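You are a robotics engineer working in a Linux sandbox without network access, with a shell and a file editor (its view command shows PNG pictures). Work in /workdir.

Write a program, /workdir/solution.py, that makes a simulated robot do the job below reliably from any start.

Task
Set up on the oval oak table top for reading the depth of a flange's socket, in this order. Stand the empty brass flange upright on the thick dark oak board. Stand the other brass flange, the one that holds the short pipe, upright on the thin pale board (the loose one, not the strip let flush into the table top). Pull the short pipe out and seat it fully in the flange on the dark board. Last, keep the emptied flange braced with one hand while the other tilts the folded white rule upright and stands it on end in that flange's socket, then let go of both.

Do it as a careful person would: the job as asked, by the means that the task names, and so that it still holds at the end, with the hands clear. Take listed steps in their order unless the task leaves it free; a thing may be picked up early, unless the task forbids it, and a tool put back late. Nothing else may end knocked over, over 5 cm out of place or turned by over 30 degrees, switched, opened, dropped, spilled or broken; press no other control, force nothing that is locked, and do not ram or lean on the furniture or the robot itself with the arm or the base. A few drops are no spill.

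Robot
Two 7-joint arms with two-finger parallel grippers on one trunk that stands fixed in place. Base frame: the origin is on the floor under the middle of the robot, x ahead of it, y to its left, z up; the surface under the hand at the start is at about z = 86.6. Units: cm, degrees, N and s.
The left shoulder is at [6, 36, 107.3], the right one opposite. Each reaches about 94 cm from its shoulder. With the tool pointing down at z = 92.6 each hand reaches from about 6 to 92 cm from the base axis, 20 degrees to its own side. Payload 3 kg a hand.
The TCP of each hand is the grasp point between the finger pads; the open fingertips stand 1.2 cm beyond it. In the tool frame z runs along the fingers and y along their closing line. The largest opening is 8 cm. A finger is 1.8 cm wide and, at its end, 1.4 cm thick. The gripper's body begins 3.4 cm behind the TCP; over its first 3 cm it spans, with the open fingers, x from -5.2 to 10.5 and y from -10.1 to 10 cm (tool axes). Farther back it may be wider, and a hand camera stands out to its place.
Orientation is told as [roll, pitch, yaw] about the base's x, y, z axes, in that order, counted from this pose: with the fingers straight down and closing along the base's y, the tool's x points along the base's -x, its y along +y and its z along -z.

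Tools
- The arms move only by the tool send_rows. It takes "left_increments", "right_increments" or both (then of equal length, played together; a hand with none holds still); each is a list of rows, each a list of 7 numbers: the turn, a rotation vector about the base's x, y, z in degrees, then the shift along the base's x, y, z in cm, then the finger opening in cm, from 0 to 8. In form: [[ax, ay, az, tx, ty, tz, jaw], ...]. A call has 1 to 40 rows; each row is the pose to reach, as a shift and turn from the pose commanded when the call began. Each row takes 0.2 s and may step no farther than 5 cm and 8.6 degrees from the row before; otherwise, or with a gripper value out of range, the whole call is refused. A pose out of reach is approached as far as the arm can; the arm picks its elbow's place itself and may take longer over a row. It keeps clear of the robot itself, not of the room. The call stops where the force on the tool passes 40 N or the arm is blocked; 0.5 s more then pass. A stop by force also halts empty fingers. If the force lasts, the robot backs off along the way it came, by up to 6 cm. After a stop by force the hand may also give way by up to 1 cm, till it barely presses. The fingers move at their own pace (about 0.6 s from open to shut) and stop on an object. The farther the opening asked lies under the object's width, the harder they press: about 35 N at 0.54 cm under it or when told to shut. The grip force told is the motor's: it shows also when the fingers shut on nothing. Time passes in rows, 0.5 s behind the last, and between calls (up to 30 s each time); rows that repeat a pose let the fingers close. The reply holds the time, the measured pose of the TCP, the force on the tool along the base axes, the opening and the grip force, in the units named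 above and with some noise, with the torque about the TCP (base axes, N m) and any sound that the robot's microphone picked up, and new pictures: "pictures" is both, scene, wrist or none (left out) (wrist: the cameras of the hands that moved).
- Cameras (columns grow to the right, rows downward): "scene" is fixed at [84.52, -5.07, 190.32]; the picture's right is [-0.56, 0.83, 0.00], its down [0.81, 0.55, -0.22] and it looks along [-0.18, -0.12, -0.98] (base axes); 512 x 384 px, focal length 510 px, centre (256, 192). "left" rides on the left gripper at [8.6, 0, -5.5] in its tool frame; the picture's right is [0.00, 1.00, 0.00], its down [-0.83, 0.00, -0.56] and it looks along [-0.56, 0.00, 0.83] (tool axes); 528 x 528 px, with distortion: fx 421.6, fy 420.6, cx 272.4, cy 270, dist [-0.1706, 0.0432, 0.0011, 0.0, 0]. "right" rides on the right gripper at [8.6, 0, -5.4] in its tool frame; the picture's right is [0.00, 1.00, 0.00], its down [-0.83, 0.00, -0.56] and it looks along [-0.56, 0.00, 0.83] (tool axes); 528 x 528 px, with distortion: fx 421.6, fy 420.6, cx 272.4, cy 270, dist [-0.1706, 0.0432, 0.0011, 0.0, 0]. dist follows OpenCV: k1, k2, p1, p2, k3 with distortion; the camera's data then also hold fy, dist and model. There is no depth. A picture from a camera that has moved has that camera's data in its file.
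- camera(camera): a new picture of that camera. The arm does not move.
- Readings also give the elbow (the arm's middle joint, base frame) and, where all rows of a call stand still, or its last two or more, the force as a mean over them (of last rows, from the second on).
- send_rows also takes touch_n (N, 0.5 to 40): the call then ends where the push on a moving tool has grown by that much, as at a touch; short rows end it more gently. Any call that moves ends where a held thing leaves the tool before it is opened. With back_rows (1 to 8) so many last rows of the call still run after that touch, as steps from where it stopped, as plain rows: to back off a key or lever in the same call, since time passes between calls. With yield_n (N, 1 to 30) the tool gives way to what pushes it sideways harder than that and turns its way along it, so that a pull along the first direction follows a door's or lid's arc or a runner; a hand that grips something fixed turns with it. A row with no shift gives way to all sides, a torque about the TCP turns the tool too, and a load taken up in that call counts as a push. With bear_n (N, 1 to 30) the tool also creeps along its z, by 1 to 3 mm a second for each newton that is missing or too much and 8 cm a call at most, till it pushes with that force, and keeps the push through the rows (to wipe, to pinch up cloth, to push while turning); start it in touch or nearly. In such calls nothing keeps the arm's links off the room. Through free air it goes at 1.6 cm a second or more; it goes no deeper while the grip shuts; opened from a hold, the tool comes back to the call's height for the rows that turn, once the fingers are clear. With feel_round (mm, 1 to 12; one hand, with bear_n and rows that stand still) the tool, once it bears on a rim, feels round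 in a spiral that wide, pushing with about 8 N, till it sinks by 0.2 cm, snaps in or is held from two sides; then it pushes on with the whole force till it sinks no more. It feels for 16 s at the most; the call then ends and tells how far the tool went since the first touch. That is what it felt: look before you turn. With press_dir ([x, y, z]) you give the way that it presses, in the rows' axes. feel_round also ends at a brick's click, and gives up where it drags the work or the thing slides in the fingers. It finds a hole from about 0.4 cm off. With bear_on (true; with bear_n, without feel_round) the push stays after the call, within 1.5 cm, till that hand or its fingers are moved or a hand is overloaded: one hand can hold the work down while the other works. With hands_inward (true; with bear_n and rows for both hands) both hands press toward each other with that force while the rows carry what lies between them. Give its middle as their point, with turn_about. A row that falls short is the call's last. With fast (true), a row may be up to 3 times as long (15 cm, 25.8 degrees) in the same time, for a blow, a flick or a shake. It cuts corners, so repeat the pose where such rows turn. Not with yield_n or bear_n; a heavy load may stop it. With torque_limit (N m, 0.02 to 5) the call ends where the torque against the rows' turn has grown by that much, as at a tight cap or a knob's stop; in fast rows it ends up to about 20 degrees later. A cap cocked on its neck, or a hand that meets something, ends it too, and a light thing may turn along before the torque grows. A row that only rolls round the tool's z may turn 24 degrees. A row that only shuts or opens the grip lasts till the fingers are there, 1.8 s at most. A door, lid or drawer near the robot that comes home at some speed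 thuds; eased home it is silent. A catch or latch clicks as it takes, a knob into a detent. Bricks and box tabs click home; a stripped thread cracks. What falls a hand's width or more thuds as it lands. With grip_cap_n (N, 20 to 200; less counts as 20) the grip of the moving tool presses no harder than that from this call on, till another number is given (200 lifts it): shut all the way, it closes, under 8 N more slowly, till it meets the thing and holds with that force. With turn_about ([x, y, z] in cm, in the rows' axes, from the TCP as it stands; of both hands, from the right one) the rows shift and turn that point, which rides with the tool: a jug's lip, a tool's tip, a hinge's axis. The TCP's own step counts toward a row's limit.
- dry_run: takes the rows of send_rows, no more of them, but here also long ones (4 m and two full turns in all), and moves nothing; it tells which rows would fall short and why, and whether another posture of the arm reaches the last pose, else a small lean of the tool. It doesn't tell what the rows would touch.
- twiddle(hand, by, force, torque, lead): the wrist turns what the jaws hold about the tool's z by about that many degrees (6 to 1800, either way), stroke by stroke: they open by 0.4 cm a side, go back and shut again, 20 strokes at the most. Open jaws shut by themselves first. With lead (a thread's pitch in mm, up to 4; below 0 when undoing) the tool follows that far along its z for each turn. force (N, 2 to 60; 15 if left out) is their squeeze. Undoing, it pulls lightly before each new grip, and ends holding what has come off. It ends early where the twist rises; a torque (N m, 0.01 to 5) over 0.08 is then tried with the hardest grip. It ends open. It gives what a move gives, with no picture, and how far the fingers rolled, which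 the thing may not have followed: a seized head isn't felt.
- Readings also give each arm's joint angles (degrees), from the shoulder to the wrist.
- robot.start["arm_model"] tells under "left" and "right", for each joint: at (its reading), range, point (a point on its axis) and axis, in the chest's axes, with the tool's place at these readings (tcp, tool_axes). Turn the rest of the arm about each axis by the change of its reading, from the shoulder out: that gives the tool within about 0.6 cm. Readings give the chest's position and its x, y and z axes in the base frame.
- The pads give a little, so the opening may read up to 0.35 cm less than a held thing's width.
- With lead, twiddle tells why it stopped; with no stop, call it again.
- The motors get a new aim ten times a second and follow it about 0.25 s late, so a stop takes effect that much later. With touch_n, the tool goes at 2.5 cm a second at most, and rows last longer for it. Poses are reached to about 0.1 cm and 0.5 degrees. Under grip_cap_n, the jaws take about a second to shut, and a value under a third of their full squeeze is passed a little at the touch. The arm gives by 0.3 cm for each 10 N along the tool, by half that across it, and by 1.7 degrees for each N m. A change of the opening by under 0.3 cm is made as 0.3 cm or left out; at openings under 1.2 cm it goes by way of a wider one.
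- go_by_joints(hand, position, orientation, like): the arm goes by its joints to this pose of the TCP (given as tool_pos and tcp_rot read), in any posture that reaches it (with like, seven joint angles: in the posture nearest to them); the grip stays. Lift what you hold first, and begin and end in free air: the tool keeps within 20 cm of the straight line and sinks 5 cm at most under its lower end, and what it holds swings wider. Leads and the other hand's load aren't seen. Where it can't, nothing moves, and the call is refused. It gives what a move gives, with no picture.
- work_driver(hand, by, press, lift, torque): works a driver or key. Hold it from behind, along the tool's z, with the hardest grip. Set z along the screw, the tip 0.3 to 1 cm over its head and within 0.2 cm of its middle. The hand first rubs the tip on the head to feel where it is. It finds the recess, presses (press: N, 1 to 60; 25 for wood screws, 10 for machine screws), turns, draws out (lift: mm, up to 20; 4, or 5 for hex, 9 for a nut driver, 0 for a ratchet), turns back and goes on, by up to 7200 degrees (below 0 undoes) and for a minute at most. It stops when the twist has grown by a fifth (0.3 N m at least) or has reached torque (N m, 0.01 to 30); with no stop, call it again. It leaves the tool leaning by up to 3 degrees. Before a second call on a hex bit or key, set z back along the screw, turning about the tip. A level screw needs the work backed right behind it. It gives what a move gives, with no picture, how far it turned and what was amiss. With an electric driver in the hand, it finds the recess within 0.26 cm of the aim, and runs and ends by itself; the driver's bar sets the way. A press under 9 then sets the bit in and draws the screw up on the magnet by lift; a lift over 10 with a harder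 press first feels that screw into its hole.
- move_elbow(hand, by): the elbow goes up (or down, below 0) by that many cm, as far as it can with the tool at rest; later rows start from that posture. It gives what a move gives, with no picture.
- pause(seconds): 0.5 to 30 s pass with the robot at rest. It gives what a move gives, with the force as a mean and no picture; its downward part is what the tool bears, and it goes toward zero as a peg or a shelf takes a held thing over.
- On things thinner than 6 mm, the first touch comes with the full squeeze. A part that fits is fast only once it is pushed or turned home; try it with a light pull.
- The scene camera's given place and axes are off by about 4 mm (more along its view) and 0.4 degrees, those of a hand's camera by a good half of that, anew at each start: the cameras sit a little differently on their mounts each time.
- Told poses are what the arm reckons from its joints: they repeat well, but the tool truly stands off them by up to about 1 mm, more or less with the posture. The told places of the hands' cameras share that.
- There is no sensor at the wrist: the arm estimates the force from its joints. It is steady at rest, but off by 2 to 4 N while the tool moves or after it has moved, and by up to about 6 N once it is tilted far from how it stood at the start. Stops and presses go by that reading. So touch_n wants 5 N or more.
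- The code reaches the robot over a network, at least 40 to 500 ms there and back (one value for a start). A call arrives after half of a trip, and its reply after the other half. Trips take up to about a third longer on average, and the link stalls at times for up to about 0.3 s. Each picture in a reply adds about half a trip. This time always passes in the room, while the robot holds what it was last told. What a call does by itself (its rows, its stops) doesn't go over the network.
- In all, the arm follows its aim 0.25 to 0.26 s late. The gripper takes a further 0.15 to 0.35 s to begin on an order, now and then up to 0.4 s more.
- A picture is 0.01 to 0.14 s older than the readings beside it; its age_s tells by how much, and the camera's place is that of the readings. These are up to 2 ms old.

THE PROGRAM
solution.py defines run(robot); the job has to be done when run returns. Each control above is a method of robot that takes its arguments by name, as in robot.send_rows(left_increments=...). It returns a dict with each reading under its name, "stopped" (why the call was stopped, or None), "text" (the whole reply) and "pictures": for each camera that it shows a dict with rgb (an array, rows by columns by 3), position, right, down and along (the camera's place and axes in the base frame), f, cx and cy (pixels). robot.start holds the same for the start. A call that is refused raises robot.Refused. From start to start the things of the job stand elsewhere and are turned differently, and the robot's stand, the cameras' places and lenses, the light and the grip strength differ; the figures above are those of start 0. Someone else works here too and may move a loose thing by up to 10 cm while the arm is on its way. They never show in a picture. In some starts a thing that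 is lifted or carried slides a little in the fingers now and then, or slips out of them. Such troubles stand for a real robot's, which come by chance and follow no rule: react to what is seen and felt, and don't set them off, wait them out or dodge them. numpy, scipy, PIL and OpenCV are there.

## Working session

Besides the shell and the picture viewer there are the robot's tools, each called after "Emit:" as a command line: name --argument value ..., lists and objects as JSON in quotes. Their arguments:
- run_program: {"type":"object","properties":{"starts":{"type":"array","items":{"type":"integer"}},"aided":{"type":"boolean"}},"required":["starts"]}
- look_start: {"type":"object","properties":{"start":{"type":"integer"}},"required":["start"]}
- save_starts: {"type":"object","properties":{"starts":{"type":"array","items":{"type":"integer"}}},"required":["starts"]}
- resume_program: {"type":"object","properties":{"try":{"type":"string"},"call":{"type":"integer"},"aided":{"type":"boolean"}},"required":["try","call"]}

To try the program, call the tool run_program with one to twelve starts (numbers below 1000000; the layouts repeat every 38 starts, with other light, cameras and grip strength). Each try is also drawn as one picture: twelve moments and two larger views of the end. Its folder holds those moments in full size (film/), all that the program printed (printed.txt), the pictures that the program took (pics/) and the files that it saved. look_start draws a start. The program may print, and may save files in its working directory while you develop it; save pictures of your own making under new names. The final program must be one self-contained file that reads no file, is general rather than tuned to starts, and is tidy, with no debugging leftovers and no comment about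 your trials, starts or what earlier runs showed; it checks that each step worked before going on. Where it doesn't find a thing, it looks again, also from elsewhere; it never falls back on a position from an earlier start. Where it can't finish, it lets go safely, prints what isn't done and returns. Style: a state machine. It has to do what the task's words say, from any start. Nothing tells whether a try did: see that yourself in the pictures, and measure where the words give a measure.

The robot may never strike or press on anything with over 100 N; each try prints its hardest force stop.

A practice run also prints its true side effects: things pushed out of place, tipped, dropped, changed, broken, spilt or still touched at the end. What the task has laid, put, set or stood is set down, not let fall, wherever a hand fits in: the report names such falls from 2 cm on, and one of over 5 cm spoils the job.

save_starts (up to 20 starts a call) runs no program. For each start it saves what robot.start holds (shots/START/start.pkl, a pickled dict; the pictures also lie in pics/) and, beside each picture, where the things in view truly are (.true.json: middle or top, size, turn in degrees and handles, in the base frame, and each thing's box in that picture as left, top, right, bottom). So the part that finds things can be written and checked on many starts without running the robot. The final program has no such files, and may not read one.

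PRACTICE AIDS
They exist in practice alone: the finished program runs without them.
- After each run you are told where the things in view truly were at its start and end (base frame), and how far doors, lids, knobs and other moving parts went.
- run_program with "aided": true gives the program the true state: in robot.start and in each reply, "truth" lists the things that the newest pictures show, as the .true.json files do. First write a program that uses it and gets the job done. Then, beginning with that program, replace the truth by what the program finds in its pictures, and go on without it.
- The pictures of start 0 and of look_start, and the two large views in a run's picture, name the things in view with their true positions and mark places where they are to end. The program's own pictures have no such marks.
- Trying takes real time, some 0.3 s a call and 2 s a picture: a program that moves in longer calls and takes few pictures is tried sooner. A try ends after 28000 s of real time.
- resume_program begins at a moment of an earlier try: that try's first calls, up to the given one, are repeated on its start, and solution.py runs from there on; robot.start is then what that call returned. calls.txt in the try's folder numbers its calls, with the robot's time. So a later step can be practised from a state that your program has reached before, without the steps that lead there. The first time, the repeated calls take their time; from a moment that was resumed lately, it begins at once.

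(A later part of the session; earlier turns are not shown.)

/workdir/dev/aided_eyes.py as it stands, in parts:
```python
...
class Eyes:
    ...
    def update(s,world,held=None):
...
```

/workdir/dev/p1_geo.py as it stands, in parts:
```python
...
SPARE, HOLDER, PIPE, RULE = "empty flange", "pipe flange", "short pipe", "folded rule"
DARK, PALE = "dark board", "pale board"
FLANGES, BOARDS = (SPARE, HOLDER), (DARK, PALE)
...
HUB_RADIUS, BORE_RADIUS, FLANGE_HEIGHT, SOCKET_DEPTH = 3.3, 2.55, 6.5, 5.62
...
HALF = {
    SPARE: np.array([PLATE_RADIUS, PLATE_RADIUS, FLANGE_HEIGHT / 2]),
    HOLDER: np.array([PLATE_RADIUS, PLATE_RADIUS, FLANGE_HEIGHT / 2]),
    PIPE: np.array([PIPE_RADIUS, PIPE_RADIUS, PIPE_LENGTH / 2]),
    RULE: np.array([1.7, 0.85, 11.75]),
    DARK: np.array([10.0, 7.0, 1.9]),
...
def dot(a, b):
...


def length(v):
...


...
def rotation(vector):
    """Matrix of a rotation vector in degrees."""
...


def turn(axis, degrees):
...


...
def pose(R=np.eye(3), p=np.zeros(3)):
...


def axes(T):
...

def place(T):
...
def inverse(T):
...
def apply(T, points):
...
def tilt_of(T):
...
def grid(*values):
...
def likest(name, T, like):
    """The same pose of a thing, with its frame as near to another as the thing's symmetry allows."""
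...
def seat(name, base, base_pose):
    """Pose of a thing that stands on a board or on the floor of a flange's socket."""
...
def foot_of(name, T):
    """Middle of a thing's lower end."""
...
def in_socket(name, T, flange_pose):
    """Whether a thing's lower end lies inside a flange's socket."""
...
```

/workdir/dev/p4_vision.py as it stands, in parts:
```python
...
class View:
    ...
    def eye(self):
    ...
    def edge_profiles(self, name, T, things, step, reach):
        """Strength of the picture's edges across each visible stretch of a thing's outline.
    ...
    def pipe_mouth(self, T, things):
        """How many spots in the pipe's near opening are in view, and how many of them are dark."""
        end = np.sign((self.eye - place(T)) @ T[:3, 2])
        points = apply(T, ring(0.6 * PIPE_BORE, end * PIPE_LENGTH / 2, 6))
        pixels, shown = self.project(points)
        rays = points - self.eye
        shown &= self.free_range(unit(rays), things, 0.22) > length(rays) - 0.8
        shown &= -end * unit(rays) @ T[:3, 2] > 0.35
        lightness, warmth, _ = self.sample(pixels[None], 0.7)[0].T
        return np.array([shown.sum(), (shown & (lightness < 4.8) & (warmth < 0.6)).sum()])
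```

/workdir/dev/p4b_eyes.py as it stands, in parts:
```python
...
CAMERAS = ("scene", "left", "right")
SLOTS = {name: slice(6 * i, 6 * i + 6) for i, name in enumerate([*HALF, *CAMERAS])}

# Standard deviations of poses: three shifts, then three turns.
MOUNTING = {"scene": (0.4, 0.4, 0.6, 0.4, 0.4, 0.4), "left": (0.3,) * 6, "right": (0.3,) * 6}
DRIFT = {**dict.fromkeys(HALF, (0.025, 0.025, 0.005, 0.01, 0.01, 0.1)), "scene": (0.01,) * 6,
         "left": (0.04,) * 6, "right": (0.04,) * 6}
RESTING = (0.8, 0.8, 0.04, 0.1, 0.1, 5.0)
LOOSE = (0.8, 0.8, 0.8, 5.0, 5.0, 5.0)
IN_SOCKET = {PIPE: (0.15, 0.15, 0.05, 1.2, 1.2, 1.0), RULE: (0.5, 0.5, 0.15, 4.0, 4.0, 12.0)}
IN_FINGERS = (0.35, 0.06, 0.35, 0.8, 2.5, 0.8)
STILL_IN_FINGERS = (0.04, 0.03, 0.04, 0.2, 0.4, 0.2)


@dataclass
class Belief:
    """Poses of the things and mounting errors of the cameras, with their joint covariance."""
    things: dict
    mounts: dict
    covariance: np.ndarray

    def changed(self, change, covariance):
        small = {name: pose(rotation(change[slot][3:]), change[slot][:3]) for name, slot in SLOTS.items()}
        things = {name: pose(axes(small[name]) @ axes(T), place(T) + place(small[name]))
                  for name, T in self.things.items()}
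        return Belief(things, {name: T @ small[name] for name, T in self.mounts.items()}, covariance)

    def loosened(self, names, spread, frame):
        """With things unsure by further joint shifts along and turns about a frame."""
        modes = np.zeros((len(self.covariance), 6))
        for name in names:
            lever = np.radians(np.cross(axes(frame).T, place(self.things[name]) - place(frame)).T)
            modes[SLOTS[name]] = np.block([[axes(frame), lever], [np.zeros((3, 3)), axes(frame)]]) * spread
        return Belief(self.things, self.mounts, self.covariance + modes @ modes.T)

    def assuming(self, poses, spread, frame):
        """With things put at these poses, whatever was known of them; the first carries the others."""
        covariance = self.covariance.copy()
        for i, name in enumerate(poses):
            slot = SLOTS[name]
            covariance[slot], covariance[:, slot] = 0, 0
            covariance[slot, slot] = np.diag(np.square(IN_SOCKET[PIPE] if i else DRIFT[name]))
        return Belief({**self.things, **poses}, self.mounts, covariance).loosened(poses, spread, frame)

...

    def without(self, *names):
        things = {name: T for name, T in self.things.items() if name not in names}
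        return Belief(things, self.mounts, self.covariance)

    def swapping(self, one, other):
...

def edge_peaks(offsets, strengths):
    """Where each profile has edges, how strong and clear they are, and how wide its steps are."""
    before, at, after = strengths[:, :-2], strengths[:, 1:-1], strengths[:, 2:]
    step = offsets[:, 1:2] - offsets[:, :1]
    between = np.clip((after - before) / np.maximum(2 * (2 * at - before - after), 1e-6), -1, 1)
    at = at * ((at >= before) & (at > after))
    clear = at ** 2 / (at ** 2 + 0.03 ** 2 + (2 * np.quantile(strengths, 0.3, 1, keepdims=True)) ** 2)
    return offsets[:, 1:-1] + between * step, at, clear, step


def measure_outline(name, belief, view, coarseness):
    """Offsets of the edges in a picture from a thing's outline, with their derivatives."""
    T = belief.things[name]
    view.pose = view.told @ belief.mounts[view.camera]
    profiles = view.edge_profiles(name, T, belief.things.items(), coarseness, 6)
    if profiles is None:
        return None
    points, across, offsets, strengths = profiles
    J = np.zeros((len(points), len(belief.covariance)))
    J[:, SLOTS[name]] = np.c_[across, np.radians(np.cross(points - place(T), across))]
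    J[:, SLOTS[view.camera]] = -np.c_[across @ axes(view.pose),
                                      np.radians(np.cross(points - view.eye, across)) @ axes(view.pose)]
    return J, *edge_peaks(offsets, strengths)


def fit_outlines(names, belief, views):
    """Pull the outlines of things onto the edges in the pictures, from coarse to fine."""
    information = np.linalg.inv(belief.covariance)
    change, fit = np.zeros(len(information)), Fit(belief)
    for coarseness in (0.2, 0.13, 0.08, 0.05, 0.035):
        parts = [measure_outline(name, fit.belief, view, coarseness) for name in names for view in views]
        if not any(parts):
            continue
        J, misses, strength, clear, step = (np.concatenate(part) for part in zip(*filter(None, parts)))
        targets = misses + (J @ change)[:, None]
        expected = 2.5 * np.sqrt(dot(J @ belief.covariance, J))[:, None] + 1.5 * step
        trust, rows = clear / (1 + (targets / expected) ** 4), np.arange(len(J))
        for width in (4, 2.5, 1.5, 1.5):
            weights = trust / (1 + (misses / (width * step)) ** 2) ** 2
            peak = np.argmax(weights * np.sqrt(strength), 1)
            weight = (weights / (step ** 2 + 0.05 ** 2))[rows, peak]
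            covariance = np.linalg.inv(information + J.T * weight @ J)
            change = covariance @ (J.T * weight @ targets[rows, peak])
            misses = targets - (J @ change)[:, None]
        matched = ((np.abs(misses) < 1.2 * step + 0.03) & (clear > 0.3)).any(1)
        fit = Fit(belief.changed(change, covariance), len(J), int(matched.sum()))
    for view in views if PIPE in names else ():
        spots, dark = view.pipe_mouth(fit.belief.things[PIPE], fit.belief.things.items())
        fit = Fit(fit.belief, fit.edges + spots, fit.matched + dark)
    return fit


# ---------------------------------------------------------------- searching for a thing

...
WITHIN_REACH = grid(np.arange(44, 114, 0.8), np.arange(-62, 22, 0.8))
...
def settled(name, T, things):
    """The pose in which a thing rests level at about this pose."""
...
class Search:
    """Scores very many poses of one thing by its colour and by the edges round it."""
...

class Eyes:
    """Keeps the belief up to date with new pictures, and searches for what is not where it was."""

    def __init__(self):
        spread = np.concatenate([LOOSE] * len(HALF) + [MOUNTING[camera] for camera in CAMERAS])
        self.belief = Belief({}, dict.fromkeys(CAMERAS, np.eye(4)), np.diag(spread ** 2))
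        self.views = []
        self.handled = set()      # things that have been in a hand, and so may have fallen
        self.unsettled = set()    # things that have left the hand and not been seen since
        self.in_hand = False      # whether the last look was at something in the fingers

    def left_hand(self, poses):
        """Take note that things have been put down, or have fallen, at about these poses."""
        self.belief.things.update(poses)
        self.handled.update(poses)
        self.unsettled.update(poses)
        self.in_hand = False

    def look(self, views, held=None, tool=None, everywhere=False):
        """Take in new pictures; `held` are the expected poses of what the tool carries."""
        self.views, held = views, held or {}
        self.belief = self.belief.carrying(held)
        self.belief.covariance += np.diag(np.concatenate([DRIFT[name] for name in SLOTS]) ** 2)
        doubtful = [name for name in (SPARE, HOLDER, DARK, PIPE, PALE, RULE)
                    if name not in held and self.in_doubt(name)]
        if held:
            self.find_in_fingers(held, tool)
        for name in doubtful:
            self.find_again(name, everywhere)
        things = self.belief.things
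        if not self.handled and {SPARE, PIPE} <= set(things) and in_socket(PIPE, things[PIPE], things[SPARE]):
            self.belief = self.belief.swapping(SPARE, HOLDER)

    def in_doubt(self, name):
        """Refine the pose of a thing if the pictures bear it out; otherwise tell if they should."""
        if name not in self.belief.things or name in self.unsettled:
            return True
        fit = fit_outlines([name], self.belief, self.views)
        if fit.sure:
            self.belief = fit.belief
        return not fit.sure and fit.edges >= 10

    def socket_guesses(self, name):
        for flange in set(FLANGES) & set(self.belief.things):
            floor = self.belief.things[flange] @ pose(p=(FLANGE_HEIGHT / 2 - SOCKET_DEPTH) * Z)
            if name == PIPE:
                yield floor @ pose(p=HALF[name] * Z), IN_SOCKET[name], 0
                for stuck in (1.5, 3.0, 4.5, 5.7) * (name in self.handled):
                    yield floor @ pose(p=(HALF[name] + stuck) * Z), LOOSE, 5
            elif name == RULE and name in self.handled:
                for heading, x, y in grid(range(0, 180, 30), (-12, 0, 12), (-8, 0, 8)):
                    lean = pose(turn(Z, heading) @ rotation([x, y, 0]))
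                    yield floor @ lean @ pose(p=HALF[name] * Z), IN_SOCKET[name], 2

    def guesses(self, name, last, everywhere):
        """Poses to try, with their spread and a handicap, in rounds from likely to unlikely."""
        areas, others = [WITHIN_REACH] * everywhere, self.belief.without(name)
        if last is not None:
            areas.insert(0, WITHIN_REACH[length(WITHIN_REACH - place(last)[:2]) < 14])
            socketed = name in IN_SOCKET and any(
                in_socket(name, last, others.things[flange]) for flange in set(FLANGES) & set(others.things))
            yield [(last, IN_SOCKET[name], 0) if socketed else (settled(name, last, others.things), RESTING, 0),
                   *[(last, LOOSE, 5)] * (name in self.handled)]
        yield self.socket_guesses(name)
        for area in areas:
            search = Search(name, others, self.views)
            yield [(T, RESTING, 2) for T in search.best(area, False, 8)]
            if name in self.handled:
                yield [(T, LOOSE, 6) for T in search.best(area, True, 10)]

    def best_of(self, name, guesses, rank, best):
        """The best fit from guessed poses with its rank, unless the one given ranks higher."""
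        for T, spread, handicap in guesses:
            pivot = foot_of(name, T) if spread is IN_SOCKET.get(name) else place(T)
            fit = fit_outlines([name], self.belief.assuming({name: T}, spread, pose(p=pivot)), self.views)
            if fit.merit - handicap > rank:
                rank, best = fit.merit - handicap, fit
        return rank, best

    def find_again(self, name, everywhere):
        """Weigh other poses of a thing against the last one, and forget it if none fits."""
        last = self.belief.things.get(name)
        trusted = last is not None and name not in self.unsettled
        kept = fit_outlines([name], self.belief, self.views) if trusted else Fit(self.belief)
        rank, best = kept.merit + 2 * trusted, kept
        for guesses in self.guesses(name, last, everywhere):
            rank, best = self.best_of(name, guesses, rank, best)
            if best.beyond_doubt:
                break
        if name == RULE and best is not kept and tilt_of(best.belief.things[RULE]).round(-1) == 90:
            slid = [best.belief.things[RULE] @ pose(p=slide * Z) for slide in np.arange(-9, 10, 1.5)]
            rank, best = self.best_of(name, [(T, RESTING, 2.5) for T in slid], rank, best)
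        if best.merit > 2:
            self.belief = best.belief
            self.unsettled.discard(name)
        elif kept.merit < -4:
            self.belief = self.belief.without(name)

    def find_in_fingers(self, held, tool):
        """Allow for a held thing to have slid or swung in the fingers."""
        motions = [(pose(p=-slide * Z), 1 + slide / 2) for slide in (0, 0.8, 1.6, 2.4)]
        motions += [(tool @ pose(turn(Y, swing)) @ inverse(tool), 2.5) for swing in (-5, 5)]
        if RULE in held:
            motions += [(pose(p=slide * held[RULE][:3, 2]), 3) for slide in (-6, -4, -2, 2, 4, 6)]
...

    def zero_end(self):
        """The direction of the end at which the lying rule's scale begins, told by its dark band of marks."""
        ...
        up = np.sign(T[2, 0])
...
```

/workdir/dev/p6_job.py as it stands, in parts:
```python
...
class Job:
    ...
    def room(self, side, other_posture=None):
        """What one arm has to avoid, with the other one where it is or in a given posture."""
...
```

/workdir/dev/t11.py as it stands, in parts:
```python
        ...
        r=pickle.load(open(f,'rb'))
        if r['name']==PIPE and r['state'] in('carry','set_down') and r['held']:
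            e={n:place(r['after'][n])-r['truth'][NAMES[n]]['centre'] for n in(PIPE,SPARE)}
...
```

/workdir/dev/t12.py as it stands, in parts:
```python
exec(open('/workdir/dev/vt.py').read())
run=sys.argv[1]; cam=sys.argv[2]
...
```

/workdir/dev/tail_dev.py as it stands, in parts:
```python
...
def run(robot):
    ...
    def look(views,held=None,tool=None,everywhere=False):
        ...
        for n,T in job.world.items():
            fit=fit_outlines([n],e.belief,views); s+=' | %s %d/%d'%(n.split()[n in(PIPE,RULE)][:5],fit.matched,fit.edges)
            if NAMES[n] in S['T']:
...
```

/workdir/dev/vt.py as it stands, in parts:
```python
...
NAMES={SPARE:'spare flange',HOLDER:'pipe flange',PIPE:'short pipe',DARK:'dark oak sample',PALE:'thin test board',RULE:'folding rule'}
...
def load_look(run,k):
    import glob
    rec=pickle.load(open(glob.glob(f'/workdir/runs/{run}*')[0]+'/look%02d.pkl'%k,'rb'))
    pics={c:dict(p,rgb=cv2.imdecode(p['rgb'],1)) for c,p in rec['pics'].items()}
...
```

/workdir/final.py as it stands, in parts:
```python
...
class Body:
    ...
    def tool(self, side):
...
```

```bash
cd /workdir && cp -r dev /tmp/dev_bak2 && python3 - <<'EOF'
p='/workdir/dev/p4b_eyes.py'; s=open(p).read()
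a=s.index('# Standard deviations of poses'); b=s.index('@dataclass\nclass Belief')
s=s[:a]+'''# Standard deviations of poses: three shifts, then three turns.
MOUNTING = {"scene": (0.4, 0.4, 0.6, 0.4, 0.4, 0.4), "left": (0.3, 0.3, 0.4, 0.3, 0.3, 0.3),
            "right": (0.3, 0.3, 0.4, 0.3, 0.3, 0.3)}
REMOUNTING = (0.12, 0.12, 0.2, 0.1, 0.1, 0.1)
ARM_ERROR = (0.08, 0.08, 0.08, 0.08, 0.08, 0.08)
CREEP = (0.025, 0.025, 0.01, 0.02, 0.02, 0.1)
RESTING = (0.8, 0.8, 0.08, 0.15, 0.15, 5.0)
LOOSE = (0.8, 0.8, 0.8, 5.0, 5.0, 5.0)
IN_SOCKET = {PIPE: (0.15, 0.15, 0.05, 1.2, 1.2, 1.0), RULE: (0.5, 0.5, 0.15, 4.0, 4.0, 12.0)}
PINCHED = (0.08, 1.0, 0.08, 1.0, 0.7, 1.0)
STILL_IN_FINGERS = (0.04, 0.02, 0.04, 0.2, 0.4, 0.2)
SLID_IN_FINGERS = (0.3, 0.03, 0.3, 0.4, 2.0, 0.4)
TEMPER, POWER, GATE = 2.0, 0.5, 2.5


'''+s[b:]
a=s.index('    def loosened'); b=s.index('    def without')
s=s[:a]+'''    def blurred(self, name, spread):
        """With one thing or camera less sure by this much."""
        covariance = self.covariance.copy()
        covariance[SLOTS[name], SLOTS[name]] += np.diag(np.square(spread))
        return Belief(self.things, self.mounts, covariance)

    def loosened(self, names, spread, frame):
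        """With things less sure by joint shifts along and turns about a frame."""
        modes = np.zeros((len(self.covariance), 6))
        for name in names:
            lever = np.radians(np.cross(axes(frame).T, place(self.things[name]) - place(frame)).T)
            modes[SLOTS[name]] = np.block([[axes(frame), lever], [np.zeros((3, 3)), axes(frame)]]) * spread
        return Belief(self.things, self.mounts, self.covariance + modes @ modes.T)

    def assuming(self, name, T, spread, pivot):
        """With a thing put at this pose, whatever was known of it."""
        covariance = self.covariance.copy()
        covariance[SLOTS[name]], covariance[:, SLOTS[name]] = 0, 0
        belief = Belief({**self.things, name: T}, self.mounts, covariance)
        return belief.blurred(name, CREEP).loosened([name], spread, pose(p=pivot))

    def carrying(self, poses):
        """With things moved to these poses, and what is known of them turned along."""
        turned = np.eye(len(self.covariance))
        for name, T in poses.items():
            turned[SLOTS[name], SLOTS[name]] = np.kron(np.eye(2), axes(T) @ axes(self.things[name]).T)
        return Belief({**self.things, **poses}, self.mounts, turned @ self.covariance @ turned.T)

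    def pinching(self, names, tool):
        """With the first of these things pushed to the middle between the fingers, and the rest along."""
        covariance = self.loosened(names, PINCHED, tool).covariance
        across = np.zeros(len(covariance))
        across[SLOTS[names[0]]][:3] = tool[:3, 1]
        gain = covariance @ across / (across @ covariance @ across + 0.05 ** 2)
        miss = (place(tool) - place(self.things[names[0]])) @ tool[:3, 1]
        return self.changed(gain * miss, covariance - np.outer(gain, across @ covariance))

    def remounted(self, camera, forward):
        """With a camera shifted along its view, and its mounting in doubt again."""
        mounts = {**self.mounts, camera: self.mounts[camera] @ pose(p=forward * Z)}
        return Belief(self.things, mounts, self.covariance).blurred(camera, REMOUNTING)

'''+s[b:]
a=s.index('@dataclass\nclass Fit'); b=s.index('def edge_peaks')
s=s[:a]+'''@dataclass
class Fit:
    """A belief, and for each stretch of outline in view its thing and whether it lies on an edge."""
    belief: Belief
    names: tuple = ()
    matches: tuple = ()

    def of(self, name):
        matches = [match for owner, match in zip(self.names, self.matches) if owner == name]
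        return Fit(self.belief, (name,) * len(matches), tuple(matches))

    def surplus(self, share):
        return sum(self.matches) - share * len(self.matches)

    @property
    def merit(self):
        """Evidence for the poses if above zero, against them if below."""
        return self.surplus(0.45)

    @property
    def sure(self):
        return self.surplus(0.56) > 1.5

    @property
    def beyond_doubt(self):
        return self.surplus(0.76) > 2.5


'''+s[b:]
a=s.index('def measure_outline'); b=s.index('# ---------------------------------------------------------------- searching')
s=s[:a]+'''def measure_outline(name, belief, view, coarseness):
    """The edges in a picture near a thing's outline, and how that outline moves with the belief."""
    T = belief.things[name]
    view.pose = view.told @ belief.mounts[view.camera]
    profiles = view.edge_profiles(name, T, belief.things.items(), coarseness, 6)
    if profiles is None:
        return None
    points, across, offsets, strengths = profiles
    J = np.zeros((len(points), len(belief.covariance)))
    J[:, SLOTS[name]] = np.c_[across, np.radians(np.cross(points - place(T), across))]
    J[:, SLOTS[view.camera]] = -np.c_[across @ axes(view.pose),
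                                      np.radians(np.cross(points - view.eye, across)) @ axes(view.pose)]
    return np.full(len(J), name), J, *edge_peaks(offsets, strengths)


def fit_outlines(names, belief, views):
    """Pull the outlines of things onto the edges in the pictures, from coarse to fine."""
    information = np.linalg.inv(belief.covariance)
    change, fit = np.zeros(len(information)), Fit(belief)
    for coarseness in (0.2, 0.13, 0.08, 0.05, 0.035):
        parts = [measure_outline(name, fit.belief, view, coarseness) for name in names for view in views]
        if not any(parts):
            continue
        owners, J, misses, strength, clear, step = (np.concatenate(part) for part in zip(*filter(None, parts)))
        targets = misses + (J @ change)[:, None]
        plausible = GATE * np.sqrt(dot(J @ belief.covariance, J))[:, None] + 1.5 * step
        trust, rows = clear / (1 + (targets / plausible) ** 4), np.arange(len(J))
        for width in (4, 2.5, 1.5, 1.5):
            weights = trust / (1 + (misses / (width * step)) ** 2) ** 2
            peak = np.argmax(weights * strength ** POWER, 1)
            weight = (weights / (TEMPER * (step ** 2 + 0.05 ** 2)))[rows, peak]
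            covariance = np.linalg.inv(information + J.T * weight @ J)
            change = covariance @ (J.T * weight @ targets[rows, peak])
            misses = targets - (J @ change)[:, None]
        matches = ((np.abs(misses) < 1.2 * step + 0.03) & (clear > 0.3)).any(1)
        fit = Fit(belief.changed(change, covariance), tuple(owners), tuple(matches))
    for view in views if PIPE in names else ():
        dark = view.pipe_mouth(fit.belief.things[PIPE], fit.belief.things.items())
        fit = Fit(fit.belief, fit.names + (PIPE,) * len(dark), fit.matches + tuple(dark))
    return fit


def best_fit(names, options, views, best=None):
    """The best fit from several beliefs, each with a handicap, and its rank."""
    for belief, handicap in options:
        fit = fit_outlines(names, belief, views)
        if best is None or fit.merit - handicap > best[1]:
            best = fit, fit.merit - handicap
    return best


'''+s[b:]
a=s.index('class Eyes'); b=s.index('    def zero_end')
s=s[:a]+'''class Eyes:
    """Keeps the belief up to date with new pictures, and searches for what is not where it was."""

    def __init__(self):
        spread = np.concatenate([LOOSE] * len(HALF) + [MOUNTING[camera] for camera in CAMERAS])
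        self.belief = Belief({}, dict.fromkeys(CAMERAS, np.eye(4)), np.diag(spread ** 2))
        self.views = []
        self.handled = set()      # things that have been in a hand, and so may have fallen
        self.unsettled = set()    # things that have left the hand and not been seen since

    def took_hold(self, names, tool):
        self.belief = self.belief.pinching(names, tool)

    def left_hand(self, poses):
        """Take note that things have been put down, or have fallen, at about these poses."""
        self.belief.things.update(poses)
        self.handled.update(poses)
        self.unsettled.update(poses)

    def look(self, views, hand, tool, held, everywhere=False):
        """Take in new pictures; `held` are the expected poses of what the hand carries.

        Poses are kept as this hand's arm reckons them, so its errors count as a shift of the room.
        """
        self.views = views
        standing = [name for name in self.belief.things if name not in held]
        self.belief = self.belief.carrying(held).loosened(standing, ARM_ERROR, tool)
        for name in standing:
            self.belief = self.belief.blurred(name, CREEP)
        for view in views:
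            self.belief = self.belief.blurred(view.camera, np.multiply(ARM_ERROR, 0.1 if view.camera == hand else 1))
        fit = self.refine([name for name in standing if name not in self.unsettled], hand)
        if held:
            self.find_in_fingers(held, tool)
        for name in (SPARE, HOLDER, DARK, PIPE, PALE, RULE):
            if name not in held and self.in_doubt(name, fit):
                self.find_again(name, fit.of(name), everywhere)
        things = self.belief.things
        if not self.handled and {SPARE, PIPE} <= set(things) and in_socket(PIPE, things[PIPE], things[SPARE]):
            self.belief = self.belief.swapping(SPARE, HOLDER)

    def refine(self, names, hand):
        """Fit the known things together, allowing for the hand's camera to sit otherwise than thought."""
        options = [(self.belief, 0)] + [(self.belief.remounted(hand, forward), 3) for forward in (-0.25, 0.25)]
        fit, _ = best_fit(names, options, self.views)
        self.belief = fit.belief
        return fit

    def in_doubt(self, name, fit):
        """Whether a thing is missing, or enough of it is in view and does not fit well."""
        things = self.belief.things
        if name not in things or name in self.unsettled:
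            return True
        if name in BOARDS and any(fit.of(flange).sure and stands_on(flange, things[flange], name, things[name])
                                  for flange in FLANGES):
            return False
        return not fit.of(name).sure and len(fit.of(name).matches) >= 10

    def socket_guesses(self, name):
        for flange in [flange for flange in FLANGES if flange in self.belief.things]:
            floor = self.belief.things[flange] @ pose(p=(FLANGE_HEIGHT / 2 - SOCKET_DEPTH) * Z)
            if name == PIPE:
                yield floor @ pose(p=HALF[name] * Z), IN_SOCKET[name], 0
            elif name == RULE and name in self.handled:
                for heading, x, y in grid(range(0, 180, 30), (-12, 0, 12), (-8, 0, 8)):
                    lean = pose(turn(Z, heading) @ rotation([x, y, 0]))
                    yield floor @ lean @ pose(p=HALF[name] * Z), IN_SOCKET[name], 2

    def wedged_guesses(self):
        """Poses of the pipe if it has got stuck on its way into a socket."""
        for flange in [flange for flange in FLANGES if flange in self.belief.things]:
            for tilt, depth in ((0, 0.0), (0, 2.0), (0, 4.0), (7, 2.5), (14, 1.3), (22, 0.8), (32, 0.5)):
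                for heading in range(0, 360, 30) if tilt else (0,):
                    foot = pose(turn(Z, heading) @ turn(Y, tilt), (FLANGE_HEIGHT / 2 - depth) * Z)
                    yield self.belief.things[flange] @ foot @ pose(p=HALF[PIPE] * Z), LOOSE, 5

    def guesses(self, name, last, wide, everywhere):
        """Poses to try, with their spread and a handicap, in rounds from likely to unlikely."""
        areas, others = [WITHIN_REACH] * everywhere, self.belief.without(name)
        if last is not None:
            areas.insert(0, WITHIN_REACH[length(WITHIN_REACH - place(last)[:2]) < 14])
            socketed = name in IN_SOCKET and any(
                in_socket(name, last, others.things[flange]) for flange in FLANGES if flange in others.things)
            yield [(last, IN_SOCKET[name], 0) if socketed else (settled(name, last, others.things), RESTING, 0),
                   *[(last, LOOSE, 5)] * (name in self.handled)]
        yield self.socket_guesses(name)
        if name == PIPE and name in self.handled:
            yield self.wedged_guesses()
        for area in areas if wide else ():
            search = Search(name, others, self.views)
            yield [(T, RESTING, 2) for T in search.best(area, False, 8)]
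            if name in self.handled:
                yield [(T, LOOSE, 6) for T in search.best(area, True, 10)]

    def weigh(self, name, guesses, best):
        options = [(self.belief.assuming(name, T, spread, foot_of(name, T) if spread is IN_SOCKET.get(name) else place(T)),
                    handicap) for T, spread, handicap in guesses]
        return best_fit([name], options, self.views, best)

    def find_again(self, name, support, everywhere):
        """Weigh other poses of a thing against the support for its last one; forget it if none fits."""
        kept = Fit(self.belief, support.names, support.matches)
        best = kept, kept.merit + 2 * bool(kept.matches)
        for guesses in self.guesses(name, self.belief.things.get(name), kept.merit <= 0, everywhere):
            best = self.weigh(name, guesses, best)
            if best[0].beyond_doubt:
                break
        if name == RULE and best[0] is not kept and abs(best[0].belief.things[RULE][2, 2]) < 0.1:
            T = best[0].belief.things[RULE]
            best = self.weigh(name, [(T @ pose(p=slide * Z), RESTING, 2.5) for slide in np.arange(-9, 10, 1.5)], best)
        if best[0].sure:
            self.belief = best[0].belief
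            self.unsettled.discard(name)
        elif kept.merit < -4:
            self.belief = self.belief.without(name)

    def find_in_fingers(self, held, tool):
        """Allow for a held thing to have slid or swung in the fingers."""
        motions = [(pose(p=-slide * Z), 3 + slide / 2) for slide in (0, 0.6, 1.2, 1.8, 2.4, 3.0)]
        motions += [(tool @ pose(turn(Y, swing)) @ inverse(tool), 4) for swing in (-5, 5)]
        if RULE in held:
            motions += [(pose(p=slide * held[RULE][:3, 2]), 5) for slide in (-6, -4, -2, 2, 4, 6)]
            motions += [(tool @ pose(turn(Y, swing)) @ inverse(tool), 5) for swing in (-18, -11, 11, 18)]
        options = [(self.belief.loosened(held, STILL_IN_FINGERS, tool), 0)]
        for motion, handicap in motions:
            moved = self.belief.carrying({name: motion @ self.belief.things[name] for name in held})
            options.append((moved.loosened(held, SLID_IN_FINGERS, tool), handicap))
        fit, _ = best_fit(list(held), options, self.views)
        self.belief = fit.belief if fit.merit > 1 else options[0][0]

'''+s[b:]
open(p,'w').write(s)

p='/workdir/dev/p4_vision.py'; s=open(p).read()
s=s.replace('''        """How many spots in the pipe's near opening are in view, and how many of them are dark."""''','''        """For each spot in view in the pipe's near opening, whether it is dark."""''')
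s=s.replace('return np.array([shown.sum(), (shown & (lightness < 4.8) & (warmth < 0.6)).sum()])','return ((lightness < 4.8) & (warmth < 0.6))[shown]')
open(p,'w').write(s)
p='/workdir/dev/p1_geo.py'; s=open(p).read()
s+='''

def stands_on(name, T, base, base_pose):
    """Whether a thing stands upright, well on a board or right down in a flange's socket."""
    x, y, z = np.abs(apply(inverse(seat(name, base, base_pose)), foot_of(name, T)[None])[0] + HALF[name][2] * Z)
    if base in FLANGES:
        return math.hypot(x, y) < 1.5 and z < 0.5 and min(tilt_of(T), 180 - tilt_of(T)) < 8
    return x < HALF[base][0] - 4.5 and y < HALF[base][1] - 3.2 and z < 0.5 and tilt_of(T) < 3
'''
open(p,'w').write(s)
EOF
cat > dev/rp.py <<'EOF'
"""replay the looks of runs with the current vision"""
exec(open('/workdir/dev/vt.py').read())
import glob,os
for k,v in os.environ.items():
    if k.startswith('V_'): globals()[k[2:]]=eval(v)
TOT=dict(err=[],close=[],rel=[],bad=0,again=0)
def tool_of(v):
    # the tool's pose from its camera's
    C=pose(np.array([[0,1,0],[-.829,0,-.559],[-.559,0,.829]]).T,[8.6,0,-5.45]); return v.told@inverse(C)
def replay(run,verbose,upto=99):
    e=Eyes(); prev=None; n=len(glob.glob(f'/workdir/runs/{run}/look*.pkl')); agains=[]; bad=[]; rel=[]
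    old=e.find_again; oldg=e.guesses
    def again(name,*a): agains.append((k,name[:6])); old(name,*a)
    def guesses(name,last,*a):
        if k==0 and name!=PIPE: return [[(rec['after'][name],RESTING,0)]]
        return oldg(name,last,*a)
    e.find_again=again; e.guesses=guesses; washeld=set()
    for k in range(min(n,upto)):
        rec,pics,views,e0=load_look(run,k); held={}; cams=[v.camera for v in views]
        hand=rec.get('hand') or ('right' if 'right' in cams else 'left'); tool=rec['tool'] if rec['tool'] is not None else tool_of(views[cams.index(hand)])
        if rec['held'] and not washeld:
            for name in rec['held']: e.belief.things[name]=likest(name,e.belief.things[name],e0.belief.things[name])
            e.took_hold(list(rec['held']),ptool); load={nm:inverse(ptool)@e.belief.things[nm] for nm in rec['held']}
        if rec['held']: held={nm:tool@T for nm,T in load.items()}
        elif washeld or e0.unsettled-e.unsettled:
            e.left_hand({nm:e0.belief.things[nm]@inverse(prev[nm])@likest(nm,e.belief.things[nm],prev[nm]) for nm in washeld|(e0.unsettled-e.unsettled) if nm in e0.belief.things and nm in prev})
        washeld=set(held)
        e.look(views,hand,tool,held,rec['state']=='survey'); prev=rec['after']; s=''; err={}; ptool=tool
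        load={nm:inverse(tool)@e.belief.things[nm] for nm in held}
        f=fit_outlines(list(e.belief.things),e.belief,[views[cams.index(hand)]]); TOT['close']+=list(f.matches)
        for nm,T in e.belief.things.items():
            g=f.of(nm); s+=' | %s %d/%d'%(nm.split()[nm in(PIPE,RULE)][:5],sum(g.matches),len(g.matches))
            if NAMES[nm] in rec['truth']:
                d=place(T)-rec['truth'][NAMES[nm]]['centre']-[0,0,0.04]; err[nm]=d; s+=' e%.2f'%length(d)
                if nm==rec['name']: TOT['err'].append(min(length(d),1))
                if length(d)>0.7: bad.append((k,nm[:6],round(float(length(d)),1)))
        if PIPE in held and SPARE in err and PIPE in err and rec['state'] in('set_down',): rel.append((err[PIPE]-err[SPARE]).round(2).tolist()); TOT['rel'].append(err[PIPE]-err[SPARE])
        if verbose: print(k,rec['state'],s,place(e.belief.mounts['right']))
    TOT['bad']+=len(bad); TOT['again']+=len([a for a in agains if a[0]])
    if '-q' not in sys.argv:
        print(run,'mount',place(e.belief.mounts['right']),'again',' '.join('%d:%s'%a for a in agains if a[0])); print('  bad',bad[:12]); print('  pipe-flange',rel[:3],flush=True)
for pat in sys.argv[1:]:
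    if pat[0]!='-':
        for d in sorted(glob.glob('/workdir/runs/'+pat)): replay(os.path.basename(d),'-v' in sys.argv)
print({k:v for k,v in os.environ.items() if k.startswith('V_')},'err %.3f  support %.3f rel rms %s bad %d again %d'%(np.mean(TOT['err']),np.mean(TOT['close']),np.sqrt(np.mean(np.square(TOT['rel']),0)).round(3),TOT['bad'],TOT['again']))
EOF
export OMP_NUM_THREADS=1 OPENBLAS_NUM_THREADS=1; time (python3 dev/rp.py 009_start2 010_start0 010_start1 010_start4 > /tmp/a.txt 2>&1 &  python3 dev/rp.py 010_start10 010_start33 010_start7 > /tmp/b.txt 2>&1; wait); cat /tmp/a.txt /tmp/b.txt
```

```text
009_start2 mount [-0.27  0.49 -0.36] again 5:empty  10:pipe f 10:short  16:empty  19:short  31:folded
  bad []
  pipe-flange [[-0.05, 0.05, 0.14], [0.01, 0.08, 0.13], [0.02, 0.06, 0.14]]
010_start0 mount [-0.1  -0.01 -0.19] again 5:empty  7:pipe f 10:pipe f 10:short  14:short  15:short  16:short  17:short 
  bad []
  pipe-flange []
Traceback (most recent call last):
  File "/workdir/dev/rp.py", line 44, in <module>
    for d in sorted(glob.glob('/workdir/runs/'+pat)): replay(os.path.basename(d),'-v' in sys.argv)
                                                      ~~~~~~^^^^^^^^^^^^^^^^^^^^^^^^^^^^^^^^^^^^^^
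  File "/workdir/dev/rp.py", line 19, in replay
    rec,pics,views,e0=load_look(run,k); held={}; cams=[v.camera for v in views]
                      ~~~~~~~~~^^^^^^^
  File "<string>", line 47, in load_look
FileNotFoundError: [Errno 2] No such file or directory: '/workdir/runs/010_start10/look31.pkl'
010_start10 mount [0.13 0.32 0.42] again 2:empty  7:empty  8:pale b 12:pipe f 12:short  21:short  29:folded
  bad []
  pipe-flange [[-0.17, 0.16, 0.16], [-0.18, 0.27, 0.15], [-0.16, 0.26, 0.21]]
010_start33 mount [-0.06  0.03 -0.18] again 5:empty  10:pipe f 10:short  16:short  28:pipe f 36:folded
  bad []
  pipe-flange [[0.01, 0.01, 0.21]]
010_start7 mount [ 0.09 -0.19 -0.37] again 2:empty  8:empty  13:pipe f 13:short  19:short  27:folded
  bad []
  pipe-flange [[0.08, 0.1, 0.06]]
{} err 0.175  support 0.882 rel rms [0.14 0.2  0.18] bad 0 again 19
real	1m17.157s
user	2m19.027s
sys	0m1.013s
```

```bash
cd /workdir; ls; ls dev; wc -l dev/p*.py; cat build.sh; cat dev/p1_geo.py
```

```text
build.sh
dev
final.py
montage.py
pics
runs
shots
solution.py
start0
truth.py
view
aided_eyes.py
base.py
e1.py
e2.py
e3.py
kin0.py
p1_geo.py
p2_arm.py
p3_plan.py
p4_vision.py
p4b_eyes.py
p5_body.py
p6_job.py
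rp.py
sl.py
sum.py
t1.py
t10.py
t11.py
t12.py
t2.py
t3.py
t4.py
t5.py
t6.py
t7.py
t8.py
t9.py
tail_aided.py
tail_dev.py
tr.sh
vt.py
zl.py
  242 dev/p1_geo.py
  132 dev/p2_arm.py
  273 dev/p3_plan.py
  196 dev/p4_vision.py
  448 dev/p4b_eyes.py
   94 dev/p5_body.py
  380 dev/p6_job.py
 1765 total
#!/bin/bash
cd /workdir/dev; cat p1_geo.py p2_arm.py p3_plan.py p4_vision.py p4b_eyes.py p5_body.py p6_job.py > ../final.py
if [ "$1" = dev ]; then cat ../final.py tail_dev.py > ../solution.py; else cp ../final.py ../solution.py; fi
python3 -c "import ast;ast.parse(open('/workdir/solution.py').read())"; wc -l ../final.py
"""Set up two brass flanges, a short pipe and a folded rule for reading a socket's depth.

A state machine drives the job. Things are found by fitting their edges in the pictures,
and every move is planned on a model of the arms before it is sent. Units: cm, degrees, N.
"""
import itertools
import math
from dataclasses import dataclass

import cv2
import numpy as np

# ---------------------------------------------------------------- the things of the job

SPARE, HOLDER, PIPE, RULE = "empty flange", "pipe flange", "short pipe", "folded rule"
DARK, PALE = "dark board", "pale board"
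FLANGES, BOARDS = (SPARE, HOLDER), (DARK, PALE)

TABLE_Z = 90.4
PLATE_RADIUS, PLATE_HEIGHT = 5.95, 0.95
HUB_RADIUS, BORE_RADIUS, FLANGE_HEIGHT, SOCKET_DEPTH = 3.3, 2.55, 6.5, 5.62
PIPE_RADIUS, PIPE_BORE, PIPE_LENGTH = 2.4, 2.1, 11.7

# Half sizes. A thing's frame lies at its middle, with z up when it stands as the job wants it.
HALF = {
    SPARE: np.array([PLATE_RADIUS, PLATE_RADIUS, FLANGE_HEIGHT / 2]),
    HOLDER: np.array([PLATE_RADIUS, PLATE_RADIUS, FLANGE_HEIGHT / 2]),
    PIPE: np.array([PIPE_RADIUS, PIPE_RADIUS, PIPE_LENGTH / 2]),
    RULE: np.array([1.7, 0.85, 11.75]),
    DARK: np.array([10.0, 7.0, 1.9]),
    PALE: np.array([8.0, 5.0, 0.6]),
}

# Round things as stacked cylinders: (radius, foot, top).
FLANGE_STACK = [(PLATE_RADIUS, -FLANGE_HEIGHT / 2, PLATE_HEIGHT - FLANGE_HEIGHT / 2),
                (HUB_RADIUS, -FLANGE_HEIGHT / 2, FLANGE_HEIGHT / 2)]
STACKS = {SPARE: FLANGE_STACK, HOLDER: FLANGE_STACK,
          PIPE: [(PIPE_RADIUS, -PIPE_LENGTH / 2, PIPE_LENGTH / 2)]}

# The steps in their order: what goes on or into what.
STEPS = [(SPARE, DARK), (HOLDER, PALE), (PIPE, SPARE), (RULE, HOLDER)]


# ---------------------------------------------------------------- geometry
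# Poses are 4 x 4 matrices; all helpers also take stacks of them.

X, Y, Z = np.eye(3)
FINGERS_DOWN = np.diag([-1.0, 1.0, -1.0])


def dot(a, b):
    return np.einsum("...i,...i->...", a, b)


def length(v):
    return np.sqrt(dot(v, v))


def unit(v):
    return v / np.maximum(length(v), 1e-9)[..., None]


def rotation(vector):
    """Matrix of a rotation vector in degrees."""
    v = np.radians(np.asarray(vector, float))
    angle = length(v)[..., None, None]
    k = np.cross(np.eye(3), unit(v)[..., None, :])
    return np.eye(3) + np.sin(angle) * k + (1 - np.cos(angle)) * (k @ k)


def turn(axis, degrees):
    return rotation(np.asarray(degrees, float)[..., None] * axis)


def rotation_vector(R):
    v = np.stack([R[..., 2, 1] - R[..., 1, 2], R[..., 0, 2] - R[..., 2, 0],
                  R[..., 1, 0] - R[..., 0, 1]], -1)
    angle = np.arctan2(length(v), np.trace(R, axis1=-2, axis2=-1) - 1)
    return unit(v) * np.degrees(angle)[..., None]


def pose(R=np.eye(3), p=np.zeros(3)):
    R, p = np.asarray(R, float), np.asarray(p, float)
    T = np.zeros(np.broadcast_shapes(R.shape[:-2], p.shape[:-1]) + (4, 4))
    T[..., :3, :3], T[..., :3, 3], T[..., 3, 3] = R, p, 1
    return T


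def axes(T):
    return T[..., :3, :3]


def place(T):
    return T[..., :3, 3]


def inverse(T):
    R = axes(T).swapaxes(-1, -2)
    return pose(R, -np.einsum("...ij,...j->...i", R, place(T)))


def apply(T, points):
    return points @ axes(T).swapaxes(-1, -2) + place(T)[..., None, :]


def shifted(T, by):
    return pose(axes(T), place(T) + by)


def difference(A, B):
    """Rotation vector and shift that lead from pose A to pose B, in base axes."""
    return rotation_vector(axes(B) @ axes(A).swapaxes(-1, -2)), place(B) - place(A)


def tilt_of(T):
    return np.degrees(np.arccos(np.clip(T[..., 2, 2], -1, 1)))


def turn_between(a, b):
    """The shortest turn from one direction to another."""
    normal = np.cross(a, b)
    return turn(unit(normal + 1e-7 * X), np.degrees(np.arctan2(length(normal), dot(a, b))))


def upright(T):
    return turn_between(T[:3, 2], Z) @ axes(T)


def leg(A, B, step, angle_step, eased=False):
    """Poses from A (left out) to B on a straight way, along a new axis before the matrices."""
    spin, shift = difference(A, B)
    steps = max(length(shift).max() / step, length(spin).max() / angle_step)
    count = max(1, math.ceil(steps * (1.3 if eased else 1)))
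    u = np.arange(1, count + 1) / count
    if eased:
        u = u - 0.3 * np.sin(2 * np.pi * u) / (2 * np.pi)
    u = u[:, None]
    return pose(rotation(u * spin[..., None, :]) @ axes(A)[..., None, :, :],
                place(A)[..., None, :] + u * shift[..., None, :])


def legs(keys, step=3.0, angle_step=12.0):
    """A path through key poses, and for each of its poses the number of its leg."""
    parts = [leg(a, b, step, angle_step) for a, b in zip(keys, keys[1:])]
    numbers = np.concatenate([np.full(part.shape[-3], i) for i, part in enumerate(parts)])
    return np.concatenate(parts, -3), numbers


def tool_axes(heading, tilt, camera_up):
    """Fingers leaning by tilt from straight down toward heading, closing level."""
    return (turn(Z, heading) @ turn(Y, -np.asarray(tilt, float)) @ FINGERS_DOWN
            @ turn(Z, 180.0 * np.asarray(camera_up)))


def from_told(position, angles):
    roll, pitch, yaw = angles
    return pose(turn(Z, yaw) @ turn(Y, pitch) @ turn(X, roll) @ FINGERS_DOWN, position)


def to_told(T):
    R = axes(T) @ FINGERS_DOWN
    angles = [math.atan2(R[2, 1], R[2, 2]), math.asin(np.clip(-R[2, 0], -1, 1)),
              math.atan2(R[1, 0], R[0, 0])]
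    return place(T).tolist(), np.degrees(angles).tolist()


def ring(radius, z, count):
    a = np.arange(count) * 2 * np.pi / count
    return np.stack([radius * np.cos(a), radius * np.sin(a), np.full(count, z)], -1)


def grid(*values):
    return np.array(list(itertools.product(*values)), float)


def distance_to(name, T, points):
    """Signed distance from points to a thing that stands at T."""
    local = (points - place(T)) @ axes(T)
    if name not in STACKS:
        d = np.abs(local) - HALF[name]
        return length(np.maximum(d, 0)) + np.minimum(d.max(-1), 0)
    radial = np.hypot(local[..., 0], local[..., 1])
    best = np.inf
    for radius, foot, top in STACKS[name]:
        dr, dz = radial - radius, np.abs(local[..., 2] - (foot + top) / 2) - (top - foot) / 2
        d = np.hypot(np.maximum(dr, 0), np.maximum(dz, 0)) + np.minimum(np.maximum(dr, dz), 0)
        best = np.minimum(best, d)
    return best


def skin(name):
    """Points over a thing's surface, in its own frame."""
    half = HALF[name]
    if name not in STACKS:
        return grid(*[np.linspace(-h, h, max(2, round(h * 0.8))) for h in half])
    points = [np.array([[0, 0, -half[2]], [0, 0, half[2]]])]
    for radius, foot, top in STACKS[name]:
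        for z in np.linspace(foot, top, max(2, round((top - foot) / 3))):
            points.append(ring(radius, z, round(radius * 2.7)))
    return np.concatenate(points)


SKIN = {name: skin(name) for name in HALF}


def likest(name, T, like):
    """The same pose of a thing, with its frame as near to another as the thing's symmetry allows."""
    if name in STACKS:
        flip = -1 if name == PIPE and T[:3, 2] @ like[:3, 2] < 0 else 1
        return pose(turn_between(like[:3, 2], flip * T[:3, 2]) @ axes(like), place(T))
    frames = axes(T) * np.array([(1, 1, 1), (1, -1, -1), (-1, 1, -1), (-1, -1, 1)])[:, None]
    return pose(frames[np.argmax((frames * axes(like)).sum((1, 2)))], place(T))


def displacement(name, A, B):
    """How far any part of a thing moves between two poses."""
    return length(apply(likest(name, B, A), SKIN[name]) - apply(A, SKIN[name])).max()


def seat(name, base, base_pose):
    """Pose of a thing that stands on a board or on the floor of a flange's socket."""
    level = HALF[base][2] - (SOCKET_DEPTH if base in STACKS else 0)
    return base_pose @ pose(p=(level + HALF[name][2]) * Z)


def foot_of(name, T):
    """Middle of a thing's lower end."""
    return place(T) - HALF[name][2] * T[:3, 2] * np.sign(T[2, 2])


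def in_socket(name, T, flange_pose):
    """Whether a thing's lower end lies inside a flange's socket."""
    x, y, z = apply(inverse(flange_pose), foot_of(name, T)[None])[0]
    return math.hypot(x, y) < BORE_RADIUS and abs(z) < FLANGE_HEIGHT / 2 and abs(T[2, 2]) > 0.7


def stands_on(name, T, base, base_pose):
    """Whether a thing stands upright, well on a board or right down in a flange's socket."""
    x, y, z = np.abs(apply(inverse(seat(name, base, base_pose)), foot_of(name, T)[None])[0] + HALF[name][2] * Z)
    if base in FLANGES:
        return math.hypot(x, y) < 1.5 and z < 0.5 and min(tilt_of(T), 180 - tilt_of(T)) < 8
    return x < HALF[base][0] - 4.5 and y < HALF[base][1] - 3.2 and z < 0.5 and tilt_of(T) < 3
```

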